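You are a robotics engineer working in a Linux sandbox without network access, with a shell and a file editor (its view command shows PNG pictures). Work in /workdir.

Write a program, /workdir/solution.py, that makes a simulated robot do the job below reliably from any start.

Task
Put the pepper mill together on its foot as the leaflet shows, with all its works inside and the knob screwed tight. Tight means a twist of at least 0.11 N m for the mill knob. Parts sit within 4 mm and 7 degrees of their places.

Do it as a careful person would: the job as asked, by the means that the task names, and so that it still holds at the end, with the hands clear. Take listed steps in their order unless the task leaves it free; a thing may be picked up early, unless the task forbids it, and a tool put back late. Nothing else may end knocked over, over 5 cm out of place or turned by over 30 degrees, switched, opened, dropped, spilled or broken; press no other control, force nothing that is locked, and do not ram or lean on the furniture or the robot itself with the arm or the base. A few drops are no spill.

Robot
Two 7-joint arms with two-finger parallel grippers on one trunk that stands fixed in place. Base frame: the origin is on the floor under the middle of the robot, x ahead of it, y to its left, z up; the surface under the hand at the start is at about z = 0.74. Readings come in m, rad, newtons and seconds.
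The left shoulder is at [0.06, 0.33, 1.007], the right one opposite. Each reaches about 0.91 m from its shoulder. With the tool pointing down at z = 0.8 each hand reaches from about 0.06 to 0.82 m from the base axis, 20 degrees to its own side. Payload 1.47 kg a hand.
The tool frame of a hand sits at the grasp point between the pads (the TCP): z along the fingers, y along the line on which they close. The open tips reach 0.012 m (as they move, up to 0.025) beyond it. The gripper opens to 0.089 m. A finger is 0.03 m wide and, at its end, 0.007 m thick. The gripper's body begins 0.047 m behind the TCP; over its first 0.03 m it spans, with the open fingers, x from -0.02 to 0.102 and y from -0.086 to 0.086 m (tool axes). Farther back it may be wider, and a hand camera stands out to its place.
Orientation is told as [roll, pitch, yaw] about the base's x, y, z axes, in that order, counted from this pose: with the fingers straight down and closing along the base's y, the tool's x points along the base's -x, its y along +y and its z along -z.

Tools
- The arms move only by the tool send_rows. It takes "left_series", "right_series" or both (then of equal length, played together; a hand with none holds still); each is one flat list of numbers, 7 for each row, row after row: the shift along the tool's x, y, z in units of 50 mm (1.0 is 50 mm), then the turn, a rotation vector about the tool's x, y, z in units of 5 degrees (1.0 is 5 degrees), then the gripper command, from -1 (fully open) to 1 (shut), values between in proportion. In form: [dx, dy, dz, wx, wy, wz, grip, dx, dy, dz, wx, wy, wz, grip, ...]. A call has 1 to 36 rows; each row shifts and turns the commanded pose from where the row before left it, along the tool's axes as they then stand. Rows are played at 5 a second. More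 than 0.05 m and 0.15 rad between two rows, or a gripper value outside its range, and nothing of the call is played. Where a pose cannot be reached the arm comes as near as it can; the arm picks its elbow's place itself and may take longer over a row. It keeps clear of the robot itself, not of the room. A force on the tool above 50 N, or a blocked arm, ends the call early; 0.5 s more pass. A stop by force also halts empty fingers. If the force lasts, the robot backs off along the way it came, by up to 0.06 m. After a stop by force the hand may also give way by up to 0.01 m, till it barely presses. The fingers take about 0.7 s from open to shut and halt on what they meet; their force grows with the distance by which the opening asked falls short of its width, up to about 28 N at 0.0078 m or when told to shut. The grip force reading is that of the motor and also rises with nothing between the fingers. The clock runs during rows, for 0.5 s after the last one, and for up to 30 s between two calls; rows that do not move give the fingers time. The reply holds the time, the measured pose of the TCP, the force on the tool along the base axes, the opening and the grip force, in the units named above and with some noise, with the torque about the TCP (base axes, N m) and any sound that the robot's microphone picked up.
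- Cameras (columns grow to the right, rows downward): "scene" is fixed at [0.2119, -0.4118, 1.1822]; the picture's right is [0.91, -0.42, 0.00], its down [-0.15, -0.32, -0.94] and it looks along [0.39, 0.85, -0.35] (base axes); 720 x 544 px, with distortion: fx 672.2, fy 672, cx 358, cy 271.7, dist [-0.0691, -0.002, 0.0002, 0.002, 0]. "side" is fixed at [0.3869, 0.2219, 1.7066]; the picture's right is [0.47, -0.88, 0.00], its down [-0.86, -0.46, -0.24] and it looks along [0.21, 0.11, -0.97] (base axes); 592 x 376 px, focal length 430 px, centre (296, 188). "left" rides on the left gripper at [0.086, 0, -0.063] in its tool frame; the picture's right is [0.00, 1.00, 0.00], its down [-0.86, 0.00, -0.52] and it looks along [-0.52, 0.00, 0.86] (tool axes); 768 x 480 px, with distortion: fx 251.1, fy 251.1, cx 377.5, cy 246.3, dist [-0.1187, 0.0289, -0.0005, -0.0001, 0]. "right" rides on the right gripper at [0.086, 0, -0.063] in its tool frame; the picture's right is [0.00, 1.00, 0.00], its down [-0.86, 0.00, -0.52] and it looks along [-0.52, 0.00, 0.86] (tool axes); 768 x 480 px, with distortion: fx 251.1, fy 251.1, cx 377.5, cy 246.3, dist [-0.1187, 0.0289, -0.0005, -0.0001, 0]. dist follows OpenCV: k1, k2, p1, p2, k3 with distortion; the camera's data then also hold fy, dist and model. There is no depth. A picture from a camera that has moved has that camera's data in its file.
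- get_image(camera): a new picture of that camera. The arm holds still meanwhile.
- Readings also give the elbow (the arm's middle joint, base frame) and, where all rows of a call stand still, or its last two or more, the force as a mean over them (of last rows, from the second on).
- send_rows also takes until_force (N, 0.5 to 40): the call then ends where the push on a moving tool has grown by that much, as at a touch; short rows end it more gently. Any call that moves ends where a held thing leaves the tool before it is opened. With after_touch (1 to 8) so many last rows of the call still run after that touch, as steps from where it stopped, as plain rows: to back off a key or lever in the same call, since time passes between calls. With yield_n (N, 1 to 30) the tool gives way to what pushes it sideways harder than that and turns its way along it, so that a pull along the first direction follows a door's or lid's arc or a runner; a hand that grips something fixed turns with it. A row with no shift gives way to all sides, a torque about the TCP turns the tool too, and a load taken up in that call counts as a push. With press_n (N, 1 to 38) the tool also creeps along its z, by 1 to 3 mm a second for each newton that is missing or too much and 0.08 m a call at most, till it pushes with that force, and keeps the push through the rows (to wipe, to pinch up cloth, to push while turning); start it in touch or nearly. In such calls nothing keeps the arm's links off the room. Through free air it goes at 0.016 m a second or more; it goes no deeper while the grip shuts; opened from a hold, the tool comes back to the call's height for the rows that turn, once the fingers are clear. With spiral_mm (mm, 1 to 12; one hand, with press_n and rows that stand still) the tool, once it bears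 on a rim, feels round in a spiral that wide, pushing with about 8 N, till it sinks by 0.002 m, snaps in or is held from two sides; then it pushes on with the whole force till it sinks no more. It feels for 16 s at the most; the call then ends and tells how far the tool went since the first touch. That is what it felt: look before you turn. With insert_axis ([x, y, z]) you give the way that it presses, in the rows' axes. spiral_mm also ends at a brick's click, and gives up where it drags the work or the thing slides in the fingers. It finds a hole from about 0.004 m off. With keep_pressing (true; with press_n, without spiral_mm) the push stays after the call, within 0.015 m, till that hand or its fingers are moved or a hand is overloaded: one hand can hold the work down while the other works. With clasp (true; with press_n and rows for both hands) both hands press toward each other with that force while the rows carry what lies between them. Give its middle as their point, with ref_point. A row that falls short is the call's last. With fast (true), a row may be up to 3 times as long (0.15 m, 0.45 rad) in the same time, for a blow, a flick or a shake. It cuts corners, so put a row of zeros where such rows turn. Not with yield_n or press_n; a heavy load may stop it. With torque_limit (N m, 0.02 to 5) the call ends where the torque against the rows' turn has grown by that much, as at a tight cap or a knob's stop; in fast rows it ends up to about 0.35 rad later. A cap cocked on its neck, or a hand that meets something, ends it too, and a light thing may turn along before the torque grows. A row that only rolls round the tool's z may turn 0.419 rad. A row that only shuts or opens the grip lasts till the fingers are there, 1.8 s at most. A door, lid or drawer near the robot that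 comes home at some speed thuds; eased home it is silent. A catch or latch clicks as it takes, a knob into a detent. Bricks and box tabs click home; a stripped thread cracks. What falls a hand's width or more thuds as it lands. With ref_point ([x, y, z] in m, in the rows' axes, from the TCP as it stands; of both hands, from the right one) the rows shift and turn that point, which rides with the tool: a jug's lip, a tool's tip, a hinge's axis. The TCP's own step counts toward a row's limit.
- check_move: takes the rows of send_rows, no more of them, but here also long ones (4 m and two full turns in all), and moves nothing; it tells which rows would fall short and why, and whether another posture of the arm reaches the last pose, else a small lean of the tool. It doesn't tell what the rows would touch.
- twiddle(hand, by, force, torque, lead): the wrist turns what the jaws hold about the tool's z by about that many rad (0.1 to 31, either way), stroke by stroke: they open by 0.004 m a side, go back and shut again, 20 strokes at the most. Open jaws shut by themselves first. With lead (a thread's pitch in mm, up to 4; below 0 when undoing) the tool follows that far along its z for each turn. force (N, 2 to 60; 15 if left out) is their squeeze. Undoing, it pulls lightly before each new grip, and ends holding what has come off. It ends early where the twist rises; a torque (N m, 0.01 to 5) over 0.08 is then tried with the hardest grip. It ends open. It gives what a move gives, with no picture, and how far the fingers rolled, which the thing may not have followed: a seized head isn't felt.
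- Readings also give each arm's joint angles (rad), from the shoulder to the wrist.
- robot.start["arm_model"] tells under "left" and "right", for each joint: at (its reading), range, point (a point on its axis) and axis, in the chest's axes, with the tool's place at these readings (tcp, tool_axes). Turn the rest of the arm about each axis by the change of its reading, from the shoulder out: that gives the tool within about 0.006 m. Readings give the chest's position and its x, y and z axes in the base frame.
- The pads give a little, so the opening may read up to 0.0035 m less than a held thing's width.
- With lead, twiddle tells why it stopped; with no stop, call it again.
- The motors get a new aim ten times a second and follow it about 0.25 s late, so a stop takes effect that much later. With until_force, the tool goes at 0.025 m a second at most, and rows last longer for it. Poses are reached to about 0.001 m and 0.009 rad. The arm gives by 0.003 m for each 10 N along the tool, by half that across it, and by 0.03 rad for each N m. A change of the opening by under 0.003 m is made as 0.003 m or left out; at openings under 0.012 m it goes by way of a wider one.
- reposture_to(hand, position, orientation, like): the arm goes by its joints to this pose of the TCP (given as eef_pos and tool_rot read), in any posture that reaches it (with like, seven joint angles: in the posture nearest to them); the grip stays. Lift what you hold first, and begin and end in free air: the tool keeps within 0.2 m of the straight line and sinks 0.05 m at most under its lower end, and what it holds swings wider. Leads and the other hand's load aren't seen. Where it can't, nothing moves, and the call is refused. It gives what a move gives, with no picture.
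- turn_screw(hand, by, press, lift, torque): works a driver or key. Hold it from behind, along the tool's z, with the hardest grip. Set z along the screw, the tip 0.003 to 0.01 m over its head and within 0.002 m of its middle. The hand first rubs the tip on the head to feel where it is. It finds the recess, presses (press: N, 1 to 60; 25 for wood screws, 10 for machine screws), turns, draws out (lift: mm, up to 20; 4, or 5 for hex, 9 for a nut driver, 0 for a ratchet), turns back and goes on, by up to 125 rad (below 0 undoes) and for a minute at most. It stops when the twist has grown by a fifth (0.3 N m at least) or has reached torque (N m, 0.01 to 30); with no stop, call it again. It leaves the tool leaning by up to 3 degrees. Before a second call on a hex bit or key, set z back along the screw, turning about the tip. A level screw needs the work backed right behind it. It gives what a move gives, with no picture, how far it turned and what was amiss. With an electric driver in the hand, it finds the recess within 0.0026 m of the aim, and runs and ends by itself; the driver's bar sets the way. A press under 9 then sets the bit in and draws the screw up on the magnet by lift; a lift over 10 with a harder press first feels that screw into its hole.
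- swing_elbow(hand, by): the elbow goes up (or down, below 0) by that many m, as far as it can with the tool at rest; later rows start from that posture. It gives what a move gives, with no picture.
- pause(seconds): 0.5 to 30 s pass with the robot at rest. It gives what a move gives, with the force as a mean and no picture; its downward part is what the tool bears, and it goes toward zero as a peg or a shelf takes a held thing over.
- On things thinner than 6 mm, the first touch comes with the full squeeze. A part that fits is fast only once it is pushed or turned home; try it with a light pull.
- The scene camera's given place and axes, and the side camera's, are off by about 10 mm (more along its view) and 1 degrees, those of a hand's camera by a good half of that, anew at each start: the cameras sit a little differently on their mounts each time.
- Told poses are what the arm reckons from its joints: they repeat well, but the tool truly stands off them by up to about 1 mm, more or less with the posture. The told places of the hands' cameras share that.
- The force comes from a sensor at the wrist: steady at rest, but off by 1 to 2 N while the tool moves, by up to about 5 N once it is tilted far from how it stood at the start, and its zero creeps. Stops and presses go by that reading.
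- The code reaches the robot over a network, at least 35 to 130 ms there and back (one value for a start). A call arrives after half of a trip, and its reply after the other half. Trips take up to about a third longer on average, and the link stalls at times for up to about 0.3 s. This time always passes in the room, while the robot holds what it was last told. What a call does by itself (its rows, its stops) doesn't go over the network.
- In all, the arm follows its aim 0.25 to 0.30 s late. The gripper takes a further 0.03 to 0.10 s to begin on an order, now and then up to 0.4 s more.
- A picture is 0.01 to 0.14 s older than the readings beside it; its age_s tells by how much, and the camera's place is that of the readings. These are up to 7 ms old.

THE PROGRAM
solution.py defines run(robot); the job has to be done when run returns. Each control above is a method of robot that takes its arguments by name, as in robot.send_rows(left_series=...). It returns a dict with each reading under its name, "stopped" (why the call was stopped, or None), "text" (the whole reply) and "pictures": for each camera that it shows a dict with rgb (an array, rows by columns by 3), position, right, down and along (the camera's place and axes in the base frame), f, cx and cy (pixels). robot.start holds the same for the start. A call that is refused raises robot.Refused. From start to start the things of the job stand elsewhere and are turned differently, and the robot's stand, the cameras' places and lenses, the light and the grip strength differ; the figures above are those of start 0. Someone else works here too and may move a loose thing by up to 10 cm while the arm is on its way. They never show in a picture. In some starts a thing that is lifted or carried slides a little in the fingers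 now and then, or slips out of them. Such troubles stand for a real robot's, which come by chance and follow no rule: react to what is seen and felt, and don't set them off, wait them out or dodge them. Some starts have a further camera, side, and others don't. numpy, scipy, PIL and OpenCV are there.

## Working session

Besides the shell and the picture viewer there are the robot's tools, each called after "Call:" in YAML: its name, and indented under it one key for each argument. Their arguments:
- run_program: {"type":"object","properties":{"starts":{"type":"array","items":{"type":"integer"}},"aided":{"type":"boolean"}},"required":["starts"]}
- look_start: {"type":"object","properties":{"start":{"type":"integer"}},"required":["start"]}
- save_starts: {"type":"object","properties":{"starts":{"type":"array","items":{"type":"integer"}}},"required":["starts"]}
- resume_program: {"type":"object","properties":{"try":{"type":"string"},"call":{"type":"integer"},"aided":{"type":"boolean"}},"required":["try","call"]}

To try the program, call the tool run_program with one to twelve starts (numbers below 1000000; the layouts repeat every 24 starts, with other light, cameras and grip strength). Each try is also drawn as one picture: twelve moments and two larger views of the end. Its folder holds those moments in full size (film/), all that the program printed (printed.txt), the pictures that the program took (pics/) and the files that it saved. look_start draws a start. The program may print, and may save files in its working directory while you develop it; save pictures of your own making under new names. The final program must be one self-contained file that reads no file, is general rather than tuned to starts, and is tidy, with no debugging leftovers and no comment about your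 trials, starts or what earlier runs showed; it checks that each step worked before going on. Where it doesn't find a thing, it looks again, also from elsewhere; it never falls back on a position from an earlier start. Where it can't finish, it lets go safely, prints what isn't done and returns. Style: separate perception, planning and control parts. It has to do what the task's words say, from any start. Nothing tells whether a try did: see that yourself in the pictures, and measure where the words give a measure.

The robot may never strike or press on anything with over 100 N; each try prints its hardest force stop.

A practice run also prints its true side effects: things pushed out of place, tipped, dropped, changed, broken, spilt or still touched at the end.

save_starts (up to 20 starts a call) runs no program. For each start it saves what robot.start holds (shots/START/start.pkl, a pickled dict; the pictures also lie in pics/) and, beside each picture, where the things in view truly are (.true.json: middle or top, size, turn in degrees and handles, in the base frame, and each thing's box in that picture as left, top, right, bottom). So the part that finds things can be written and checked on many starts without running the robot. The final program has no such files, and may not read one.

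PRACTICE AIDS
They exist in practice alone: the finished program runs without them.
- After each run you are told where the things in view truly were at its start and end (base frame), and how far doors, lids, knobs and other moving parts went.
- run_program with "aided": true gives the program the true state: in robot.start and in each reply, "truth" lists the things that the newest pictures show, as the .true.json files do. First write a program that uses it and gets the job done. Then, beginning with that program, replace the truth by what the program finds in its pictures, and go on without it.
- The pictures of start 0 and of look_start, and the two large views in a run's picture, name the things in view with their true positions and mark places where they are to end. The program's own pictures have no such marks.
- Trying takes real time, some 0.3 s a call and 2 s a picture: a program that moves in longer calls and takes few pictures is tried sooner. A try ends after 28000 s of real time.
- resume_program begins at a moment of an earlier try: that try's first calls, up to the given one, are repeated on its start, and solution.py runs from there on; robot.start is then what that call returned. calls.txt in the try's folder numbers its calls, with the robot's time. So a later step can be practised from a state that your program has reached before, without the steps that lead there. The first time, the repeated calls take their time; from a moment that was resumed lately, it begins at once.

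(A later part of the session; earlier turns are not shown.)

```bash
cd /workdir && ls && ls runs | tail -20 && wc -l dev/src/* && cat dev/build.sh
```

```text
dev
pics
runs
shots
solution.py
start0
043_start304
043_start305
043_start306
043_start307
043_start308
043_start309
043_start310
043_start311
044_start312
044_start313
044_start314
044_start315
044_start316
044_start317
044_start318
044_start319
044_start320
044_start321
044_start322
044_start323
  223 dev/src/00_head.py
   67 dev/src/05_parts.py
  410 dev/src/10_perception.py
  119 dev/src/15_scene.py
  464 dev/src/20_planning.py
  127 dev/src/30_control.py
  424 dev/src/40_job.py
 1834 total
cd /workdir
python3 - <<'P'
import glob
open('solution.py', 'w').write('\n\n\n'.join(open(f).read().strip('\n') for f in sorted(glob.glob('dev/src/*.py'))) + '\n')
P
[ "$1" = final ] || cat dev/rec.py >> solution.py; python3 -c "import solution"
```

```bash
cd /workdir && cat dev/src/00_head.py dev/src/05_parts.py dev/src/10_perception.py
```

```text
"""Puts a pepper mill together on its foot and screws the knob tight.

The left hand looks, fetches the parts and threads them on the shaft. The right hand hands over what
the left one cannot reach, and holds the foot while the knob is turned. Lengths are in metres and
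angles in radians, in the base frame.

A pose is (x, y, z, lean, yaw) of a TCP whose jaws close level. With a lean of 0 the fingers point
down; above 0 they point along the yaw with the camera underneath, below 0 against it with the
camera on top. The yaw is never wrapped, because the wrist cannot turn for ever.
"""
import itertools
from collections import Counter
from contextlib import suppress
from dataclasses import dataclass, replace
from functools import cached_property

import cv2
import numpy as np
from scipy import ndimage
from scipy.optimize import least_squares, linear_sum_assignment
from scipy.spatial.transform import Rotation

MM = 1e-3
DEG = np.pi / 180
UP = np.array([0.0, 0.0, 1.0])
TOOL_DOWN = np.diag([-1.0, 1.0, -1.0])
WIDEST_GAP = 0.0888
FINGER_HALF_WIDTH = 0.015
CAMERA_PLACE = np.array([0.0862, 0.0, -0.0632])
BENCH_SPAN = ((0.35, 1.05), (-0.4, 0.9))
CELL = 6 * MM


class Trouble(Exception):
    """A step did not work out."""


class OutOfReach(Trouble):
    """A hand has gone only as far as its arm reaches."""


# ======================================================================================
# Geometry
# ======================================================================================

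def unit(vectors):
    return vectors / np.maximum(np.linalg.norm(vectors, axis=-1, keepdims=True), 1e-12)


def turn(rotation_vector):
    return Rotation.from_rotvec(rotation_vector).as_matrix()


def wrapped(angle):
    return (angle + np.pi) % (2 * np.pi) - np.pi


def heading(yaw):
    """The level direction of a yaw."""
    return np.stack([np.cos(yaw), np.sin(yaw), np.zeros_like(yaw)], -1)


def tool_axes(poses):
    """The tool's x, y and z as the columns of a matrix, for one pose or many."""
    lean, ahead = poses[..., 3:4], heading(poses[..., 4])
    return np.stack([-np.cos(lean) * ahead - np.sin(lean) * UP, heading(poses[..., 4] + np.pi / 2),
                     np.sin(lean) * ahead - np.cos(lean) * UP], -1)


def pose_placing(tool_point, point, lean, yaw):
    """The pose that brings a point of the tool to a point of the room."""
    pose = np.array([0.0, 0.0, 0.0, lean, yaw])
    pose[:3] = point - tool_axes(pose) @ tool_point
    return pose


def shifted(pose, shift=(0.0, 0.0, 0.0), up=0.0, back=0.0):
    """A pose moved without turning; back is level and towards the camera's side of the hand."""
    return pose + np.r_[np.asarray(shift) + up * UP - back * heading(pose[4]), 0.0, 0.0]


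def fingertip(gap):
    """How far the fingers reach beyond the TCP at an opening; they swing on a parallel linkage."""
    return np.sqrt(0.055 ** 2 - (gap / 2 - 0.0089) ** 2) - 0.030


class Lathe:
    """A turned shape: closed (radius, height) profiles, each listed counter-clockwise.

    Corners that are sharper than the crease angle show as lines on it.
    """

    def __init__(self, *profiles, crease=60 * DEG):
        self.crease, self.profiles = crease, [np.asarray(profile, float) for profile in profiles]
        self.start = np.vstack(self.profiles)
        self.end = np.vstack([np.roll(profile, -1, 0) for profile in self.profiles])
        before = np.vstack([np.roll(profile, 1, 0) for profile in self.profiles])
        self.normal = unit((self.end - self.start)[:, ::-1] * [1, -1])
        self.normal_before = unit((self.start - before)[:, ::-1] * [1, -1])
        self.radius, self.height = self.start.max(0)

    @cached_property
    def surface(self):
        """Points spread evenly over the surface, and their normals."""
        index = np.arange(600)
        area = np.linalg.norm(self.end - self.start, axis=1) * (self.start + self.end)[:, 0]
        segment = np.searchsorted(np.cumsum(area) / area.sum(), (index + 0.5) / len(index))
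        share, outward = (0.15 + 0.7 * (index * 0.7549 % 1))[:, None], heading(index * 2.39996)
        place = self.start[segment] * (1 - share) + self.end[segment] * share
        return [pair[:, :1] * outward + pair[:, 1:] * UP for pair in (place, self.normal[segment])]

    def contour(self, eye, spacing):
        """Points and tangents of the outlines and creases that face an eye, in the shape's frame."""
        far, bearing = np.hypot(*eye[:2]), np.arctan2(eye[1], eye[0])
        points, tangents = [np.zeros((0, 3))], [np.zeros((0, 3))]
        for start, end, normal, before in zip(self.start, self.end, self.normal, self.normal_before):
            if start[0] > 0:
                count = int(np.clip(2 * np.pi * start[0] / spacing, 16, 96))
                angles = (np.arange(count) + 0.5) * 2 * np.pi / count
                sight = np.stack([far * np.cos(angles) - start[0], np.full(count, eye[2] - start[1])], 1)
                front, front_before = sight @ normal > 0, sight @ before > 0
                angles = angles[(front != front_before) | (front & (normal @ before < np.cos(self.crease)))] + bearing
                points.append(start[0] * heading(angles) + start[1] * UP)
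                tangents.append(heading(angles + np.pi / 2))
            grazing = normal @ start - normal[1] * eye[2]
            if start[0] + end[0] > 0 and abs(grazing) < abs(normal[0]) * far:
                count = max(1, round(np.linalg.norm(end - start) / spacing))
                line = start + (end - start) * ((np.arange(count) + 0.5) / count)[:, None]
                for angle in bearing + np.array([-1, 1]) * np.arccos(grazing / (normal[0] * far)):
                    plane = np.array([heading(angle), UP])
                    points.append(line @ plane)
                    tangents.append(np.tile(unit(end - start) @ plane, (count, 1)))
        return np.vstack(points), np.vstack(tangents)

    def hits(self, points, ways, skip):
        """How far each ray goes, beyond skip, until it meets the shape; inf for a miss."""
        (outward, upward), level = self.normal.T, (self.normal * self.start).sum(1)
        (x, y, z), (dx, dy, dz) = points.T[:, :, None], ways.T[:, :, None]
        rest, fall, span = level - upward * z, -upward * dz, self.end - self.start
        a = outward ** 2 * (dx * dx + dy * dy) - fall ** 2
        b = outward ** 2 * (x * dx + y * dy) - rest * fall
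        c = outward ** 2 * (x * x + y * y) - rest ** 2
        nearest = np.full(a.shape, np.inf)
        with np.errstate(all='ignore'):
            root = np.where(outward == 0, 0, np.sqrt(b * b - a * c))
            for length in ((-b - root) / a, (-b + root) / a):
                radius = np.hypot(x + length * dx, y + length * dy) - self.start[:, 0]
                height = z + length * dz - self.start[:, 1]
                share = (radius * span[:, 0] + height * span[:, 1]) / (span ** 2).sum(1)
                met = (np.abs(share - 0.5) <= 0.5) & (np.abs(radius * outward + height * upward) < 1e-6)
                nearest = np.where(met & (length > skip) & (length < nearest), length, nearest)
        return nearest.min(1)


class Body:
    """A turned shape somewhere in the room, given by its middle and the direction of its axis."""

    def __init__(self, shape, middle, axis=UP):
        self.shape, self.middle, self.axis = shape, np.array(middle, float), unit(np.array(axis, float))
        self.base = self.middle - self.axis * shape.height / 2
        across = unit(np.cross(np.eye(3)[np.argmin(np.abs(self.axis))], self.axis))
        self.axes = np.stack([across, np.cross(self.axis, across), self.axis], 1)

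    @property
    def tilt(self):
        return np.arccos(np.clip(self.axis[2], -1, 1))

    @property
    def upright(self):
        return self.tilt < 15 * DEG

    @property
    def lying(self):
        return bool(15 * DEG <= self.tilt < 165 * DEG)

    @property
    def lowest(self):
        return self.base[2] + (self.shape.start @ [-np.sin(self.tilt), self.axis[2]]).min()

    @property
    def highest(self):
        return 2 * self.middle[2] - self.lowest

    @property
    def bulk(self):
        """The point that most of it lies around."""
        return self.base + self.axis * self.shape.surface[0][:, 2].mean()

    @property
    def spread(self):
        """How far it reaches out from its middle, seen from above."""
        return np.hypot(self.shape.radius, self.lying * self.shape.height / 2)

    def overlaps(self, other):
        return np.hypot(*(self.middle - other.middle)[:2]) < max(self.shape.radius, other.shape.radius)

    def shifted(self, shift):
        return Body(self.shape, self.middle + shift, self.axis)

    def resting(self, bench):
        return self.shifted((bench - self.lowest) * UP)

    def moved(self, twist):
        """Shifted by the first three numbers and turned about its middle by the last three."""
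        return Body(self.shape, self.middle + twist[:3], turn(twist[3:]) @ self.axis)

    def carried(self, tcp, tool):
        """In the room, for a body given in the tool's frame."""
        return Body(self.shape, tcp + tool @ self.middle, tool @ self.axis)

    def in_tool(self, tcp, tool):
        return Body(self.shape, (self.middle - tcp) @ tool, self.axis @ tool)

    def hides(self, points, eye):
        """Which of the points an eye cannot see because of it."""
        sight = eye - points
        length, ways = np.linalg.norm(sight, axis=1), unit(sight)
        hidden = (np.linalg.norm(np.cross(self.middle - points, ways), axis=1)
                  < np.hypot(self.shape.radius, self.shape.height / 2))
        hidden[hidden] = self.shape.hits((points[hidden] - self.base) @ self.axes, ways[hidden] @ self.axes,
                                         skip=1.5 * MM) < length[hidden]
        return hidden


# ======================================================================================
# The mill's parts
# ======================================================================================

@dataclass(frozen=True, eq=False)
class Part:
    name: str
    shape: Lathe
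    colour: tuple  # logarithm of its red, green and blue over the bench's
    seat: float  # height of its underside over the bench in the finished mill
    grip_height: float  # where the fingers end, over its underside
    grip_width: float
    leans: tuple  # of the hand, such that it keeps clear of the shaft down to the seat
    reversible: bool = False
    slack: float = 5.2 * MM  # measured lower than this over its seat, it is past every ledge that it can catch on
    girth: float = None  # where along its axis it is taken when it has fallen, if not in the middle
    ribbed: Lathe = None  # its shape with the lines that tell which way it lies, where the outline does not


def profile(*corners, **options):
    return Lathe(np.array(corners) * MM, **options)


def ring(bore, outside, height):
    return profile((bore, 0), (outside, 0), (outside, height), (bore, height))


SLANT = 38 * DEG
COIL = profile((4.2, 0), (6.5, 0), (6.7, 4), (6.5, 8), (6.7, 12), (6.5, 16), (4.2, 16), crease=3 * DEG)
FOOT = Part('foot', profile((0, 0), (27.2, 0), (28.8, 3), (29, 9), (25, 17), (26.5, 23), (27.2, 30), (17, 30), (17, 20),
                            (10, 20), (7, 34), (2.7, 34), (2.7, 175), (0, 175)),
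            (-0.42, -0.65, -0.70), 0, 135 * MM, 5.5 * MM, (SLANT,), girth=55 * MM)
STACK = (
    Part('ring burr', ring(11.7, 15.7, 18), (-0.50, -0.52, -0.48), 20 * MM, 11 * MM, 31.8 * MM, (SLANT,), True),
    Part('spring', ring(4.2, 6.2, 16), (-0.06, -0.11, -0.04), 34 * MM, 6 * MM, 13.7 * MM, (SLANT,), True, ribbed=COIL),
    Part('shaft guide', ring(3.3, 15.3, 9), (0.58, 0.50, 0.54), 50 * MM, 1.5 * MM, 30.7 * MM, (SLANT,), True),
    Part('maple band', ring(16.5, 28.1, 12), (0.45, 0.29, 0.16), 30 * MM, 2 * MM, 56.2 * MM, (SLANT,), True),
    Part('barrel', profile((16.3, 0), (26.9, 0), (27.5, 4), (25.4, 10.6), (21.7, 22.6), (20.2, 36), (20.6, 50),
                           (23.5, 63.6), (23.9, 70), (16.3, 70)),
         (-0.14, -0.55, -0.78), 42 * MM, 45 * MM, 47.4 * MM, (SLANT,)),
    Part('collar', profile((8.7, 0), (14.7, 0), (14.7, 6), (25.4, 6), (25.4, 14.5), (24.3, 16), (8.7, 16),
                           crease=30 * DEG),
         (0.19, -0.56, -0.68), 106 * MM, 7.5 * MM, 50.3 * MM, (SLANT,), slack=3.8 * MM, girth=11 * MM),
    Part('drive disc', ring(4, 13.55, 8), (-0.74, -0.79, -0.69), 122 * MM, 1.5 * MM, 28.1 * MM, (0, SLANT), True),
    Part('head', profile((15, 0), (21.5, 0), (27, 8), (28.2, 18), (25.8, 27.5), (21.4, 33.2), (12, 38), (3.5, 38),
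                         (3.5, 9), (15, 9)),
         (-0.28, -0.57, -0.68), 122 * MM, 6 * MM, 56.2 * MM, (0, SLANT)),
    Part('brass spacer', ring(3.4, 9.7, 8), (0.22, 0.02, -0.45), 160 * MM, 1.5 * MM, 20 * MM, (0, SLANT), True),
)
KNOB = Part('knob', profile((4.5, 0), (8.2, 0), (8.2, 5), (10.9, 5), (10.9, 15.5), (7.9, 19.1), (0, 19.5), (0, 10),
                            (3.2, 10), (3.2, 1.5), crease=45 * DEG),
            (0.04, 0.01, 0.04), 168 * MM, 4 * MM, 21.8 * MM, (0,), slack=10 * MM)
PARTS = (FOOT, *STACK, KNOB)
SHAFT_TOP = FOOT.shape.height
THREAD_PITCH = 1 * MM
TEST_TWIST, MOST_TWIST = 0.13, 0.3  # N m; 0.11 count as tight


def mill_shape(parts):
    """The foot with these parts on their seats."""
    return Lathe(*(part.shape.profiles[0] + [0, part.seat] for part in (FOOT, *parts)))


def on_mill(shape, foot_base, height=0.0):
    """An upright body on the mill's axis, with its underside at a height over the foot's."""
    return Body(shape, foot_base + (height + shape.height / 2) * UP)

# ======================================================================================
# Perception
# ======================================================================================

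LEAST_LIKENESS, FAIR_LIKENESS, CLEAR_LIKENESS = 0.2, 0.3, 0.45


def sample(image, pixels):
    """An image's values at (column, row) places; zero outside of it."""
    flat = np.reshape(pixels, (-1, 2)).astype(np.float32)
    grid = np.vstack([flat, np.zeros((1024 - len(flat) % 1024, 2), np.float32)]).reshape(-1, 1024, 2)
    values = cv2.remap(image, grid, None, cv2.INTER_LINEAR).reshape(-1, *image.shape[2:])
    return values[:len(flat)].reshape(np.shape(pixels)[:-1] + image.shape[2:])


def chroma(tones):
    """Logarithmic colours without their brightness."""
    return tones - tones.mean(-1, keepdims=True)


class Setting:
    """What all pictures share: how the camera truly sits on its mount, and the bench's height and tint."""

    def __init__(self):
        self.mount, self.bench, self.tint, self.known = np.zeros(6), 0.74, None, False


class View:
    """A picture from the hand's camera, with the place of the hand that took it."""

    def __init__(self, picture, setting, tcp, tool, gap):
        self.rgb, self.setting, self.tcp, self.tool, self.gap = picture['rgb'], setting, tcp, tool, gap
        self.told_eye = np.array(picture['position'], float)
        self.told_axes = Rotation.from_matrix(np.array([picture[k] for k in ('right', 'down', 'along')]).T).as_matrix()
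< truncated lines 326-412 >
...dy, points, moves):
    """How far each of a body's points goes in the picture with each of the moves."""
    flow = moves[:, None, :3] + np.cross(moves[:, None, 3:], points - body.middle)
    return (view.project(points + 0.01 * flow) - view.project(points)) / 0.01


def nearest_edges(view, pixels, normals, width):
    """The distance along each normal to the picture's edge, and how distinct that edge is."""
    steps = np.arange(-3, 3.01, 0.25)
    strength = view.edge(pixels[:, None] + normals[:, None] * steps[:, None], normals[:, None])
    strength = ndimage.gaussian_filter1d(strength, 1.2, axis=1, mode='nearest')
    inner = strength[:, 1:-1]
    peak = (inner > strength[:, :-2]) & (inner >= strength[:, 2:])
    best, rows = (inner * peak * np.exp(-0.5 * (steps[1:-1] / width) ** 2)).argmax(1), np.arange(len(pixels))
    low, top, high = (strength[rows, best + k] for k in range(3))
    vertex = np.clip((low - high) / np.minimum(2 * (low - 2 * top + high), -1e-9), -0.5, 0.5)
    return steps[best + 1] + 0.25 * vertex, peak[rows, best] * top ** 2 / (top ** 2 + 0.025 ** 2)


def align(views, body, moves, others=()):
    """Moves a body by up to each of the twists until its outline lies on the pictures' edges.

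    Returns the body and the share of its outline that the pictures bear out.
    """
    moves = np.array(moves, float)
    traces = [(view, *outline(view, body, others)) for view in views]
    traces = [(view, pixels, normals, pixel_shifts(view, body, points, moves))
              for view, points, pixels, normals in traces if len(points) >= 12]
    if not traces:
        return body, 0.0
    travel = np.max([np.linalg.norm(shifts, axis=2).mean(1) for *_, shifts in traces], 0)
    travel *= min(1, (3000 / np.prod(2 * travel + 2)) ** (1 / len(moves)))
    grid = np.array(list(itertools.product(*[np.linspace(-1, 1, 2 * int(count) + 3) for count in travel])))
    score = np.zeros(len(grid))
    for view, pixels, normals, shifts in traces:
        some = np.linspace(0, len(pixels) - 1, min(len(pixels), 150)).astype(int)
        strength = view.edge(pixels[some] + np.tensordot(grid, shifts[:, some], 1), normals[some])
        score += (strength / (strength + 0.05)).sum(1)
    total = grid[np.argmax(score)]
    body = body.moved(total @ moves)
    for width in (1.5, 1.0, 0.8):
        terms = []
        for view, *_ in traces:
            points, pixels, normals = outline(view, body, others)
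            terms.append(np.vstack([*nearest_edges(view, pixels, normals, width),
                                    (pixel_shifts(view, body, points, moves) * normals).sum(2)]))
        terms, step = np.hstack(terms), np.zeros(len(moves))
        gaps, weights, slopes = terms[0], terms[1], terms[2:]
        for _ in range(4):
            trust = weights * np.exp(-0.5 * ((gaps - step @ slopes) / width) ** 2)
            doubt = 1 + 0.3 * trust.sum() / len(traces)
            step = np.linalg.solve(slopes * trust @ slopes.T + doubt * np.eye(len(moves)),
                                   slopes * trust @ gaps - doubt * total)
        total, body = total + step, body.moved(step @ moves)
    return body, float(trust.sum() / max(len(trust), 12))


def slides(reach, *directions):
    """Twists that shift a body along the directions, or else along the bench."""
    return [np.r_[reach * np.asarray(direction), 0, 0, 0] for direction in directions or np.eye(3)[:2]]


def swings(angle, *axes):
    """Twists that turn a body about the axes."""
    return [np.r_[0, 0, 0, angle * axis] for axis in axes]


def skin(view, body, others=()):
    """The pixels of the body's visible surface, and how much of the picture each stands for."""
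    points, normals = body.shape.surface
    points = points @ body.axes.T + body.base
    facing = (normals @ body.axes.T * unit(view.eye - points)).sum(1)
    seen = facing > 0.1
    seen[seen] = view.shows(points[seen], (body, *others))
    return view.project(points[seen]), facing[seen]


def colour_of(views, body, others=()):
    """A body's mean tone, counted from the bench's, and the share of it that isn't bare bench."""
    total, weight = np.zeros(4), 1e-9
    for view in views:
        pixels, weights = skin(view, body, others)
        total += weights @ np.c_[sample(view.tone, pixels) - view.bench_tone, 1 - sample(view.bare, pixels)]
        weight += weights.sum()
    return total[:3] / weight, total[3] / weight


def bench_grid(cell):
    """The middles of level cells over all of the bench that the arms reach."""
    x, y = np.meshgrid(*(np.arange(low, high, cell) for low, high in BENCH_SPAN), indexing='ij')
    return np.stack([x, y, 0 * x], -1)


def bench_tint(views):
    """The usual chroma of what lies under the camera."""
    points = bench_grid(0.01).reshape(-1, 3) + views[0].setting.bench * UP
    below = [points[np.linalg.norm(points - view.eye, axis=1) < 0.4] for view in views]
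    tones = [sample(view.tone, view.project(near[view.shows(near)])) for view, near in zip(views, below)]
    return np.median(chroma(np.vstack(tones)), 0)


def heaps(views, known=()):
    """The middle and radius of each round patch of the bench that no view shows bare and no known body covers."""
    cell = 1.5 * MM
    points = bench_grid(cell) + (views[0].setting.bench + 5 * MM) * UP
    seen, bare = np.zeros((2, *points.shape[:2]))
    for view in views:
        pixels = view.project(points)
        clear = sample(view.clear, pixels) * (np.linalg.norm(points - view.eye, axis=2) < 0.5)
        seen, bare = seen + clear, bare + clear * sample(view.bare, pixels)
    empty = bare > np.maximum(0.25 * seen, 0.5)
    labels, _ = ndimage.label(empty)
    empty &= np.bincount(labels.ravel())[labels] * cell ** 2 > 0.04 ** 2
    for body in known:
        empty |= np.linalg.norm((points - body.middle)[..., :2], axis=2) < body.spread
    depth = ndimage.gaussian_filter(ndimage.distance_transform_edt(~empty) * cell, 1)
    peaks = (depth == ndimage.maximum_filter(depth, 13)) & (depth > 3 * MM) & (depth < 0.04) & (seen > 0.5)
    found = []
    for point, radius in sorted(zip(points[peaks], depth[peaks]), key=lambda heap: -heap[1]):
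        if all(np.linalg.norm(point - other) > other_radius for other, other_radius in found):
            found.append((point, radius))
    return found


def colour_misfit(part, colour):
    """0 for a colour that is just the part's, 1 for one that is as far off as light can make it."""
    if part.colour is None:
        return 0.0
    offset = colour - part.colour
    spread = 0.05 + 0.15 * np.linalg.norm(chroma(np.array(part.colour)))
    return (offset.mean() / 0.45) ** 2 + (np.linalg.norm(chroma(offset)) / spread) ** 2


def judged(views, part, body, moves, others=()):
    """A body aligned with the pictures, and how much it then looks like the part, at best 1."""
    body, support = align(views, body, moves, others)
    colour, filled = colour_of(views, body, others)
    return body, support * filled - 0.2 * colour_misfit(part, colour)


def standing(shape, point, bench):
    return Body(shape, point).resting(bench)


def nearest_views(views, point):
    """The few views that show a point from nearest by."""
    showing = [view for view in views if view.shows(point[None])[0] and np.linalg.norm(view.eye - point) < 0.5]
    return sorted(showing, key=lambda view: np.linalg.norm(view.eye - point))[:4]


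def find_standing(views, parts, places):
    """For each part that stands on one of the heaps: its body and its likeness. No two get the same heap."""
    likeness, bodies = np.zeros((len(places), len(parts))), {}
    for row, (point, radius) in enumerate(places):
        near = nearest_views(views, point)
        for column, part in enumerate(parts):
            body = standing(part.shape, point, views[0].setting.bench)
            sized = abs(radius - part.shape.radius - 1.5 * MM) < 4.5 * MM
            if near and sized and colour_misfit(part, colour_of(near, body)[0]) < 3:
                bodies[row, column], likeness[row, column] = judged(
                    near, part, body, slides(3 * MM + part.shape.height / 12))
    pairs = zip(*linear_sum_assignment(np.maximum(likeness, 0), maximize=True))
    return {parts[column]: (bodies[row, column], likeness[row, column])
            for row, column in pairs if likeness[row, column] > LEAST_LIKENESS}


def find_lie(views, part, point, reach, others):
    """The body near a point, standing or fallen in any way, that explains most edges, and how well it is borne out."""
    shape, bench = part.ribbed or part.shape, views[0].setting.bench

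    def fitted(axis):
        body = Body(shape, point, axis)
        return align(views, body.shifted(point - body.bulk).resting(bench), slides(reach), others)

    def evidence(pair):
        """A slight tilt needs something to lean on, so it has to show more clearly."""
        body, support = pair
        doubt = FAIR_LIKENESS + 0.04 * (0.01 < np.sin(body.tilt) < np.sin(42 * DEG))
        return (support - doubt) * sum(len(outline(view, body, others)[0]) for view in views)

    ends = (UP,) if part.reversible else (UP, -UP)
    found = [align(views, fitted(axis)[0], slides(1.5 * MM, *np.eye(3)), others) for axis in ends]
    for tilt, count in ((30, 1), (60, 2), (90, 4), (120, 2), (150, 1)):
        if part.reversible and tilt > 90:
            break
        ways = heading(np.linspace(0, 2 * np.pi, 4 * count + 6, endpoint=False))
        rough = map(fitted, np.sin(tilt * DEG) * ways + np.cos(tilt * DEG) * UP)
        for body, support in sorted(rough, key=evidence)[-count:]:
            for angle in (14 * DEG, 6 * DEG):
                body, support = align(views, body, slides(1.5 * MM) + swings(angle, *body.axes.T[:2]), others)
                body = body.resting(bench)
            if body.lying:
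                found.append((body, support))
    body, support = max(found, key=evidence)
    return Body(part.shape, body.middle, body.axis), support


def find_fallen(views, part, places, others):
    """A part's body and its likeness, however it lies, on each free heap that has its size and colour."""
    found, sizes = [], (part.shape.radius, part.shape.height / 2)
    for point, radius in places:
        near, body = nearest_views(views, point), standing(part.shape, point, views[0].setting.bench)
        sized = 0.5 * min(sizes) < radius < max(sizes) + 8 * MM
        free = not any(map(body.overlaps, others))
        if near and sized and free and colour_misfit(part, colour_of(near, body, others)[0]) < 4:
            body, _ = find_lie(near, part, point, 3 * MM + 0.2 * max(sizes), others)
            found.append(judged(near, part, body, slides(MM), others))
    return found


def find_on_shaft(views, part, mill):
    """A part's body on the mill's shaft, on its seat or anywhere over it, and its likeness.

    Its colour counts for little there, because it mirrors the parts next to it.
    """
    found = []
    for height in np.arange(part.seat, min(part.seat + 0.032, SHAFT_TOP + 2 * MM), 3 * MM):
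        body, support = align(views, on_mill(part.shape, mill.base, height), slides(1.5 * MM, *np.eye(3)), [mill])
        found.append((body, support - 0.15 - 0.02 * colour_misfit(part, colour_of(views, body, [mill])[0])))
    return max(found, key=lambda pair: pair[1])


def calibrate(views, setting):
    """Finds the bench's tint and height and the camera's true mount from the parts in several views."""
    setting.tint = bench_tint(views)
    parts = [part for part in PARTS if part not in (FOOT, KNOB)]
    seen = [(view, part, body) for view in views
            for part, (body, _) in find_standing([view], parts, heaps([view])).items()]
    parts = [part for part in parts if sum(part is other for _, other, _ in seen) >= 2]
    seen = [(view, parts.index(part), body.middle) for view, part, body in seen if part in parts]
    if len(seen) < 12:
        return
    places = [np.median([middle[:2] for _, other, middle in seen if other == index], 0) for index in range(len(parts))]
    sightings = [(view, index, view.project(middle)) for view, index, middle in seen]
    guess, bench = np.r_[setting.mount, setting.bench, np.ravel(places)], setting.bench

    def middle_of(index, values):
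        return np.r_[values[7 + 2 * index:9 + 2 * index], values[6] + parts[index].shape.height / 2]

    def errors(values):
        for view in views:
            view.remount(values[:6])
        misses = [view.project(middle_of(index, values)) - pixel for view, index, pixel in sightings]
        return np.r_[np.ravel(misses), (values[6] - bench) / 0.003, values[:6] / 0.05]

    guess = least_squares(errors, guess, loss='cauchy', f_scale=3.0, x_scale=MM).x
    for scale in (0.8, 0.4):
        guess = least_squares(errors, guess, loss='cauchy', f_scale=scale, x_scale=MM).x
        miss = np.median(np.abs(errors(guess)))
        setting.mount, setting.bench, sightings = guess[:6], guess[6], []
        for view, (index, part) in itertools.product(views, enumerate(parts)):
            body = Body(part.shape, middle_of(index, guess))
            if nearest_views([view], body.middle):
                body, likeness = judged([view], part, body, slides(2 * MM))
                if likeness > 0.4:
                    sightings.append((view, index, view.project(body.middle)))
    setting.known = miss < 0.6


def open_bench(view):
    """1 where a picture shows a wide stretch of bare bench."""
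    lit = np.abs(view.tone.mean(2) - view.bench_tone.mean()) < 0.6
    labels, _ = ndimage.label(ndimage.binary_opening((view.bare * view.clear > 0) & lit, iterations=2))
    wide = (labels > 0) & (np.bincount(labels.ravel())[labels] > 3000)
    return ndimage.binary_dilation(wide, iterations=2).astype(np.float32)


def bench_relief(views, bodies):
    """Which cells are bench, and how high things other than the given bodies may stand on each.

    A place over the bench is free if some picture shows the bench behind it.
    """
    points = bench_grid(CELL) + (views[0].setting.bench + CELL / 2) * UP
    levels = np.arange(0, 0.33, CELL)
    free = np.zeros((len(levels), *points.shape[:2]), bool)
    for view in views:
        wide = open_bench(view)
        for layer, level in zip(free, levels):
            layer |= sample(wide, view.project(points + level * UP)) > 0.5
    heights = np.cumprod(~free, 0).sum(0) * CELL
    labels, _ = ndimage.label(free[0])
    cells = np.argwhere(labels == np.argmax(np.bincount(labels[labels > 0])))
    top = cv2.fillConvexPoly(np.zeros(heights.shape, np.uint8), cv2.convexHull(cells[:, ::-1].astype(np.int32)), 1) > 0
    front_edge = np.median(points[top.argmax(0), 0, 0][top.any(0)])
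    heights[points[..., 0] < front_edge + 0.025] = 0
    for body in bodies:
        heights[np.linalg.norm((points - body.middle)[..., :2], axis=2) < body.spread + 14 * MM] = 0
    return top, ndimage.grey_opening(heights, 2)
```

```bash
cd /workdir && cat dev/src/15_scene.py dev/src/30_control.py
```

```text
class Scene:
    """Where the parts are believed to be. The body under FOOT is the mill as far as it is built."""

    def __init__(self):
        self.setting, self.fitted, self.bodies = Setting(), [], {}
        self.unsure = set()  # parts that may have fallen over

    @property
    def foot_base(self):
        return self.bodies[FOOT].base

    @property
    def next_part(self):
        return next((part for part in PARTS[1:] if part not in self.fitted), None)

    def others(self, *parts):
        return [body for part, body in self.bodies.items() if part not in parts]

    def figure(self, part):
        """What to look for: a mill that has parts on it is of no one colour."""
        return replace(FOOT, shape=mill_shape(self.fitted), colour=None) if part is FOOT and self.fitted else part

    def add_to_mill(self, part):
        self.fitted.append(part)
        self.bodies.pop(part, None)
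        self.bodies[FOOT] = on_mill(mill_shape(self.fitted), self.foot_base)

    def on_shaft(self, part):
        return part is not FOOT and np.hypot(*(self.bodies[part].middle - self.foot_base)[:2]) < FOOT.shape.radius

    def over_seat(self, part, body):
        return body.base[2] - self.foot_base[2] - part.seat

    def find_all(self, views, held=None):
        """Finds anew the mill and all loose parts, and tells whether each of them shows well."""
        if not self.setting.known:
            calibrate(views, self.setting)
        if not self.setting.known:
            return False
        wanted = {self.figure(part): part for part in PARTS if part not in (*self.fitted, held)}
        choices = [(wanted[figure], *pair) for figure, pair in find_standing(views, list(wanted), heaps(views)).items()]
        self.bodies = {part: body for part, body, likeness in choices
                       if likeness > (CLEAR_LIKENESS if part in self.unsure else FAIR_LIKENESS)
                       or (part is FOOT and self.fitted)}
        doubted = [part for part in wanted.values() if part not in self.bodies]
        self.unsure.update(doubted)
        places = heaps(views, self.others()) if doubted else []
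        choices += [(part, body, likeness - 0.03) for part in doubted if part is not FOOT or not self.fitted
                    for body, likeness in find_fallen(views, part, places, self.others())]
        if self.next_part in doubted and FOOT in self.bodies:
            mill = self.bodies[FOOT]
            choices.append((self.next_part, *find_on_shaft(nearest_views(views, mill.middle), self.next_part, mill)))
        for part, body, likeness in sorted(choices, key=lambda choice: -choice[2]):
            if part not in self.bodies and likeness > LEAST_LIKENESS and not any(map(body.overlaps, self.others(FOOT))):
                self.bodies[part] = body
                if likeness > FAIR_LIKENESS:
                    doubted.remove(part)
        return not doubted

    def settle(self, part, views):
        """Tells from close views how a part lies, and counts it as fitted if it has dropped onto its seat."""
        if self.on_shaft(part):
            body, likeness = find_on_shaft(views, part, self.bodies[FOOT])
        else:
            body, likeness = find_lie(views, part, self.bodies[part].bulk, 6 * MM, self.others(part))
        if likeness < 0.25:
            raise Trouble(f'the {part.name} is not where it seemed to be')
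        self.bodies[part] = body
        if self.on_shaft(part) and self.over_seat(part, body) < part.slack:
            self.add_to_mill(part)

    def locate(self, part, views, hiding=()):
        """Measures a part again, near to where it should be.

        Its height is measured too, because the arm tells its own a little differently in each posture.
        """
        others, body = [*self.others(part), *hiding], self.bodies[part]
        moves = slides(4 * MM) + slides(2 * MM, UP) + (swings(10 * DEG, UP) if body.lying else [])
        guesses = [body]
        if not self.on_shaft(part):
            guesses.append(align(views, body.resting(self.setting.bench), slides(12 * MM), others)[0])
        body, support = max((align(views, guess, moves, others) for guess in guesses), key=lambda pair: pair[1])
        if len(views) > 1:  # it may have been taken away since the first picture
            _, newest = align(views[-1:], body, slides(MM), others)
            support = min(support, 2 * newest * colour_of(views[-1:], body, others)[1])
        misfit = colour_misfit(self.figure(part), colour_of(views, body, others)[0])
        if support < 0.28 or misfit > (12 if self.on_shaft(part) else 5):
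            raise Trouble(f'the {part.name} is not where it was')
        self.bodies[part] = body
        return body

    def pick_up(self, part, view):
        """Takes a part that the jaws have just shut on off the bench, and returns its body in the tool's frame."""
        body, across = self.bodies.pop(part), view.tool[:, 1]
        body = body.shifted(across * ((view.tcp - body.middle) @ across))
        return align([view], body, slides(2 * MM, across))[0].in_tool(view.tcp, view.tool)

    def locate_held(self, view, load):
        """A held body in the tool's frame, corrected if it has slid down between the fingers."""
        body = load.carried(view.tcp, view.tool)
        kept, likeness = align([view], body, slides(MM, UP), self.others())
        slid, better = align([view], body, slides(8 * MM, UP), self.others())
        return (slid if better > likeness + 0.05 else kept).in_tool(view.tcp, view.tool)

    def confirm_seat(self, part, view):
        """Counts a part that was let go of on the shaft as fitted, unless it is seen over its seat."""
        mill = self.locate(FOOT, [view], [on_mill(part.shape, self.foot_base, part.seat)])
        body, likeness = find_on_shaft([view], part, mill)
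        if likeness > FAIR_LIKENESS and self.over_seat(part, body) > part.slack + 1.5 * MM:
            raise Trouble(f'the {part.name} is not on its seat')
        self.add_to_mill(part)

    def confirm_knob(self, view):
        """Checks that the mill still stands and that its knob has gone down."""
        body, _ = find_on_shaft([view], KNOB, on_mill(mill_shape(STACK), self.locate(FOOT, [view]).base))
        if self.over_seat(KNOB, body) > 5 * MM:
            raise Trouble('the knob is not down on the spacer')

# ======================================================================================
# Control
# ======================================================================================

class Arm:
    """One arm with its gripper and its camera.

    Its places are counted as its camera counts them, so that it meets what it has seen. Rows go on
    from the pose last commanded, the aim, which the measured pose follows to within a millimetre.
    """

    def __init__(self, robot, side):
        self.robot, self.side, self.kinematics = robot, side, Kinematics(robot.start, side)
        self.pose, self.offset = np.zeros(5), np.zeros(3)
        self.read(robot.start, trust=1)
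        self.command = 1 - 2 * min(self.gap, WIDEST_GAP) / WIDEST_GAP

    def read(self, reply, trust=0.0):
        """Takes in a reply's readings, and draws the aim towards the measured pose by the given share."""
        def reading(name):
            return np.array(reply[f'{self.side}_{name}'], float)

        self.joints, self.gap = reading('joint angles'), float(reading('finger_gap'))
        self.force = reading('mean force' if f'{self.side}_mean force' in reply else 'contact_force')
        self.torque = reading('wrist_torque')
        self.axes = Rotation.from_euler('xyz', reading('tool_rot')).as_matrix() @ TOOL_DOWN
        yaw = np.arctan2(-self.axes[0, 1], self.axes[1, 1])
        lean = np.arctan2(self.axes[:, 2] @ heading(yaw), -self.axes[2, 2])
        self.pose = np.r_[reading('eef_pos') + self.offset, lean, self.pose[4] + wrapped(yaw - self.pose[4])]
        if trust == 1:
            self.aim, self.aim_axes = self.pose.copy(), self.axes
        else:
            self.aim = self.aim + trust * (self.pose - self.aim)
            self.aim_axes = turn(trust * Rotation.from_matrix(self.axes @ self.aim_axes.T).as_rotvec()) @ self.aim_axes

    def play(self, poses, **options):
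        """One call with a row for each pose; returns why it stopped early, if it did."""
        poses = np.vstack([self.aim, poses, poses[-1], poses[-1]])
        axes = np.concatenate([self.aim_axes[None], tool_axes(poses[1:])])
        steps = np.einsum('nji,nj->ni', axes[:-1], np.diff(poses[:, :3], axis=0))
        turns = Rotation.from_matrix(axes[:-1].transpose(0, 2, 1) @ axes[1:]).as_rotvec()
        rows = np.c_[steps / 0.05, turns / (5 * DEG), np.full(len(steps), self.command)]
        reply = self.robot.send_rows(**{f'{self.side}_series': rows.ravel().tolist()}, **options)
        stop = reply['stopped'] or next((line for line in reply['text'].splitlines()
                                         if 'out of reach' in line or 'leant on' in line), None)
        self.pose[4] = (poses[0, 4] + poses[-1, 4]) / 2
        self.aim, self.aim_axes = poses[-1], axes[-1]
        self.read(reply, trust=1 if stop or 'press_n' in options else 0.25)
        if stop and 'left the tool' in stop:
            raise Trouble(f'what the {self.side} hand held has slipped out of it')
        if stop and np.ptp(poses[:, [0, 1, 3, 4]], axis=0).max() < 2 * MM:
            # A move straight up or down keeps its line, although the arm gives a little.
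            self.aim, self.aim_axes = np.r_[poses[-1, :2], self.pose[2], poses[-1, 3:]], axes[-1]
        return stop

    def follow(self, poses, **options):
        """Plays poses in as many calls as they need; returns why it stopped early, if it did."""
        for first in range(0, len(poses), 34):
            stop = self.play(poses[first:first + 34], **options)
            if stop:
                return stop
        return None

    def travel(self, poses):
        """Follows poses through free air."""
        stop = self.follow(poses)
        if stop:
            kind = OutOfReach if 'out of reach' in stop else Trouble
            raise kind(f'the {self.side} hand did not get where it should: {stop}')

    def move(self, *waypoints, step=0.02):
        self.travel(dense([self.aim, *waypoints], step)[1:])

    def feel(self, goal, force, step):
        """Goes straight towards a pose until it meets something; tells whether it did."""
        stop = self.follow(dense([self.aim, goal], step)[1:], until_force=force)
        if stop and 'as much as was asked' not in stop:
            raise Trouble(f'the {self.side} hand was stopped: {stop}')
        return bool(stop)

    def press(self, poses):
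        """Follows poses while pressing lightly downwards."""
        self.play(poses, press_n=2.5, insert_axis=(-UP @ self.aim_axes).tolist())

    def stir(self):
        """Rubs what the hand holds in a small spiral on what it bears on, so that it drops in where it fits."""
        share = np.sqrt(np.arange(1, 32) / 31)
        spiral = np.vstack([share[:, None] * heading(5 * np.pi * share), [(-0.6, 0, 0), (-0.3, 0, 0), (0, 0, 0)]])
        self.press([shifted(self.aim, 3.2 * MM * point) for point in spiral])

    def open_to(self, gap):
        self.command = float(np.clip(1 - 2 * gap / WIDEST_GAP, -1, 1))
        self.read(self.robot.send_rows(**{f'{self.side}_series': [0.0] * 6 + [self.command]}))

    def holds(self, width):
        """Whether the jaws are shut on something of about that width."""
        return self.command == 1 and 0.8 * width - MM < self.gap < 1.15 * width + 2 * MM

    def reposture(self, pose, joints):
        """Goes to a pose in the posture nearest to the given joint angles."""
        orientation = Rotation.from_matrix(tool_axes(pose) @ TOOL_DOWN).as_euler('xyz')
        try:
            reply = self.robot.reposture_to(hand=self.side, position=(pose[:3] - self.offset).tolist(),
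                                            orientation=orientation.tolist(), like=list(joints))
        except self.robot.Refused:
            self.move(pose)
            return
        self.pose[4] = pose[4]
        self.read(reply, trust=1)
        if reply['stopped']:
            raise Trouble(f'the {self.side} arm did not change its posture: {reply["stopped"]}')

    def twiddle(self, angle, torque, squeeze=15):
        """Screws on what is between the jaws by up to an angle, and tells whether it met the torque."""
        reply = self.robot.twiddle(hand=self.side, by=angle, lead=THREAD_PITCH / MM, force=squeeze, torque=torque)
        self.pose[4] += reply[f'{self.side}_joint angles'][6] - self.joints[6]
        self.read(reply, trust=1)
        self.command = 1 - 2 * self.gap / WIDEST_GAP
        return 'torque asked for' in (reply['stopped'] or '')

    def look(self, setting):
        """Takes a picture, and counts the hand's place from where the camera says it is."""
        picture = self.robot.get_image(camera=self.side)['pictures'][self.side]
        change = np.r_[picture['position'] - self.axes @ CAMERA_PLACE - self.pose[:3], 0, 0]
        self.offset, self.pose, self.aim = self.offset + change[:3], self.pose + change, self.aim + change
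        return View(picture, setting, self.pose[:3].copy(), self.axes, self.gap)
```

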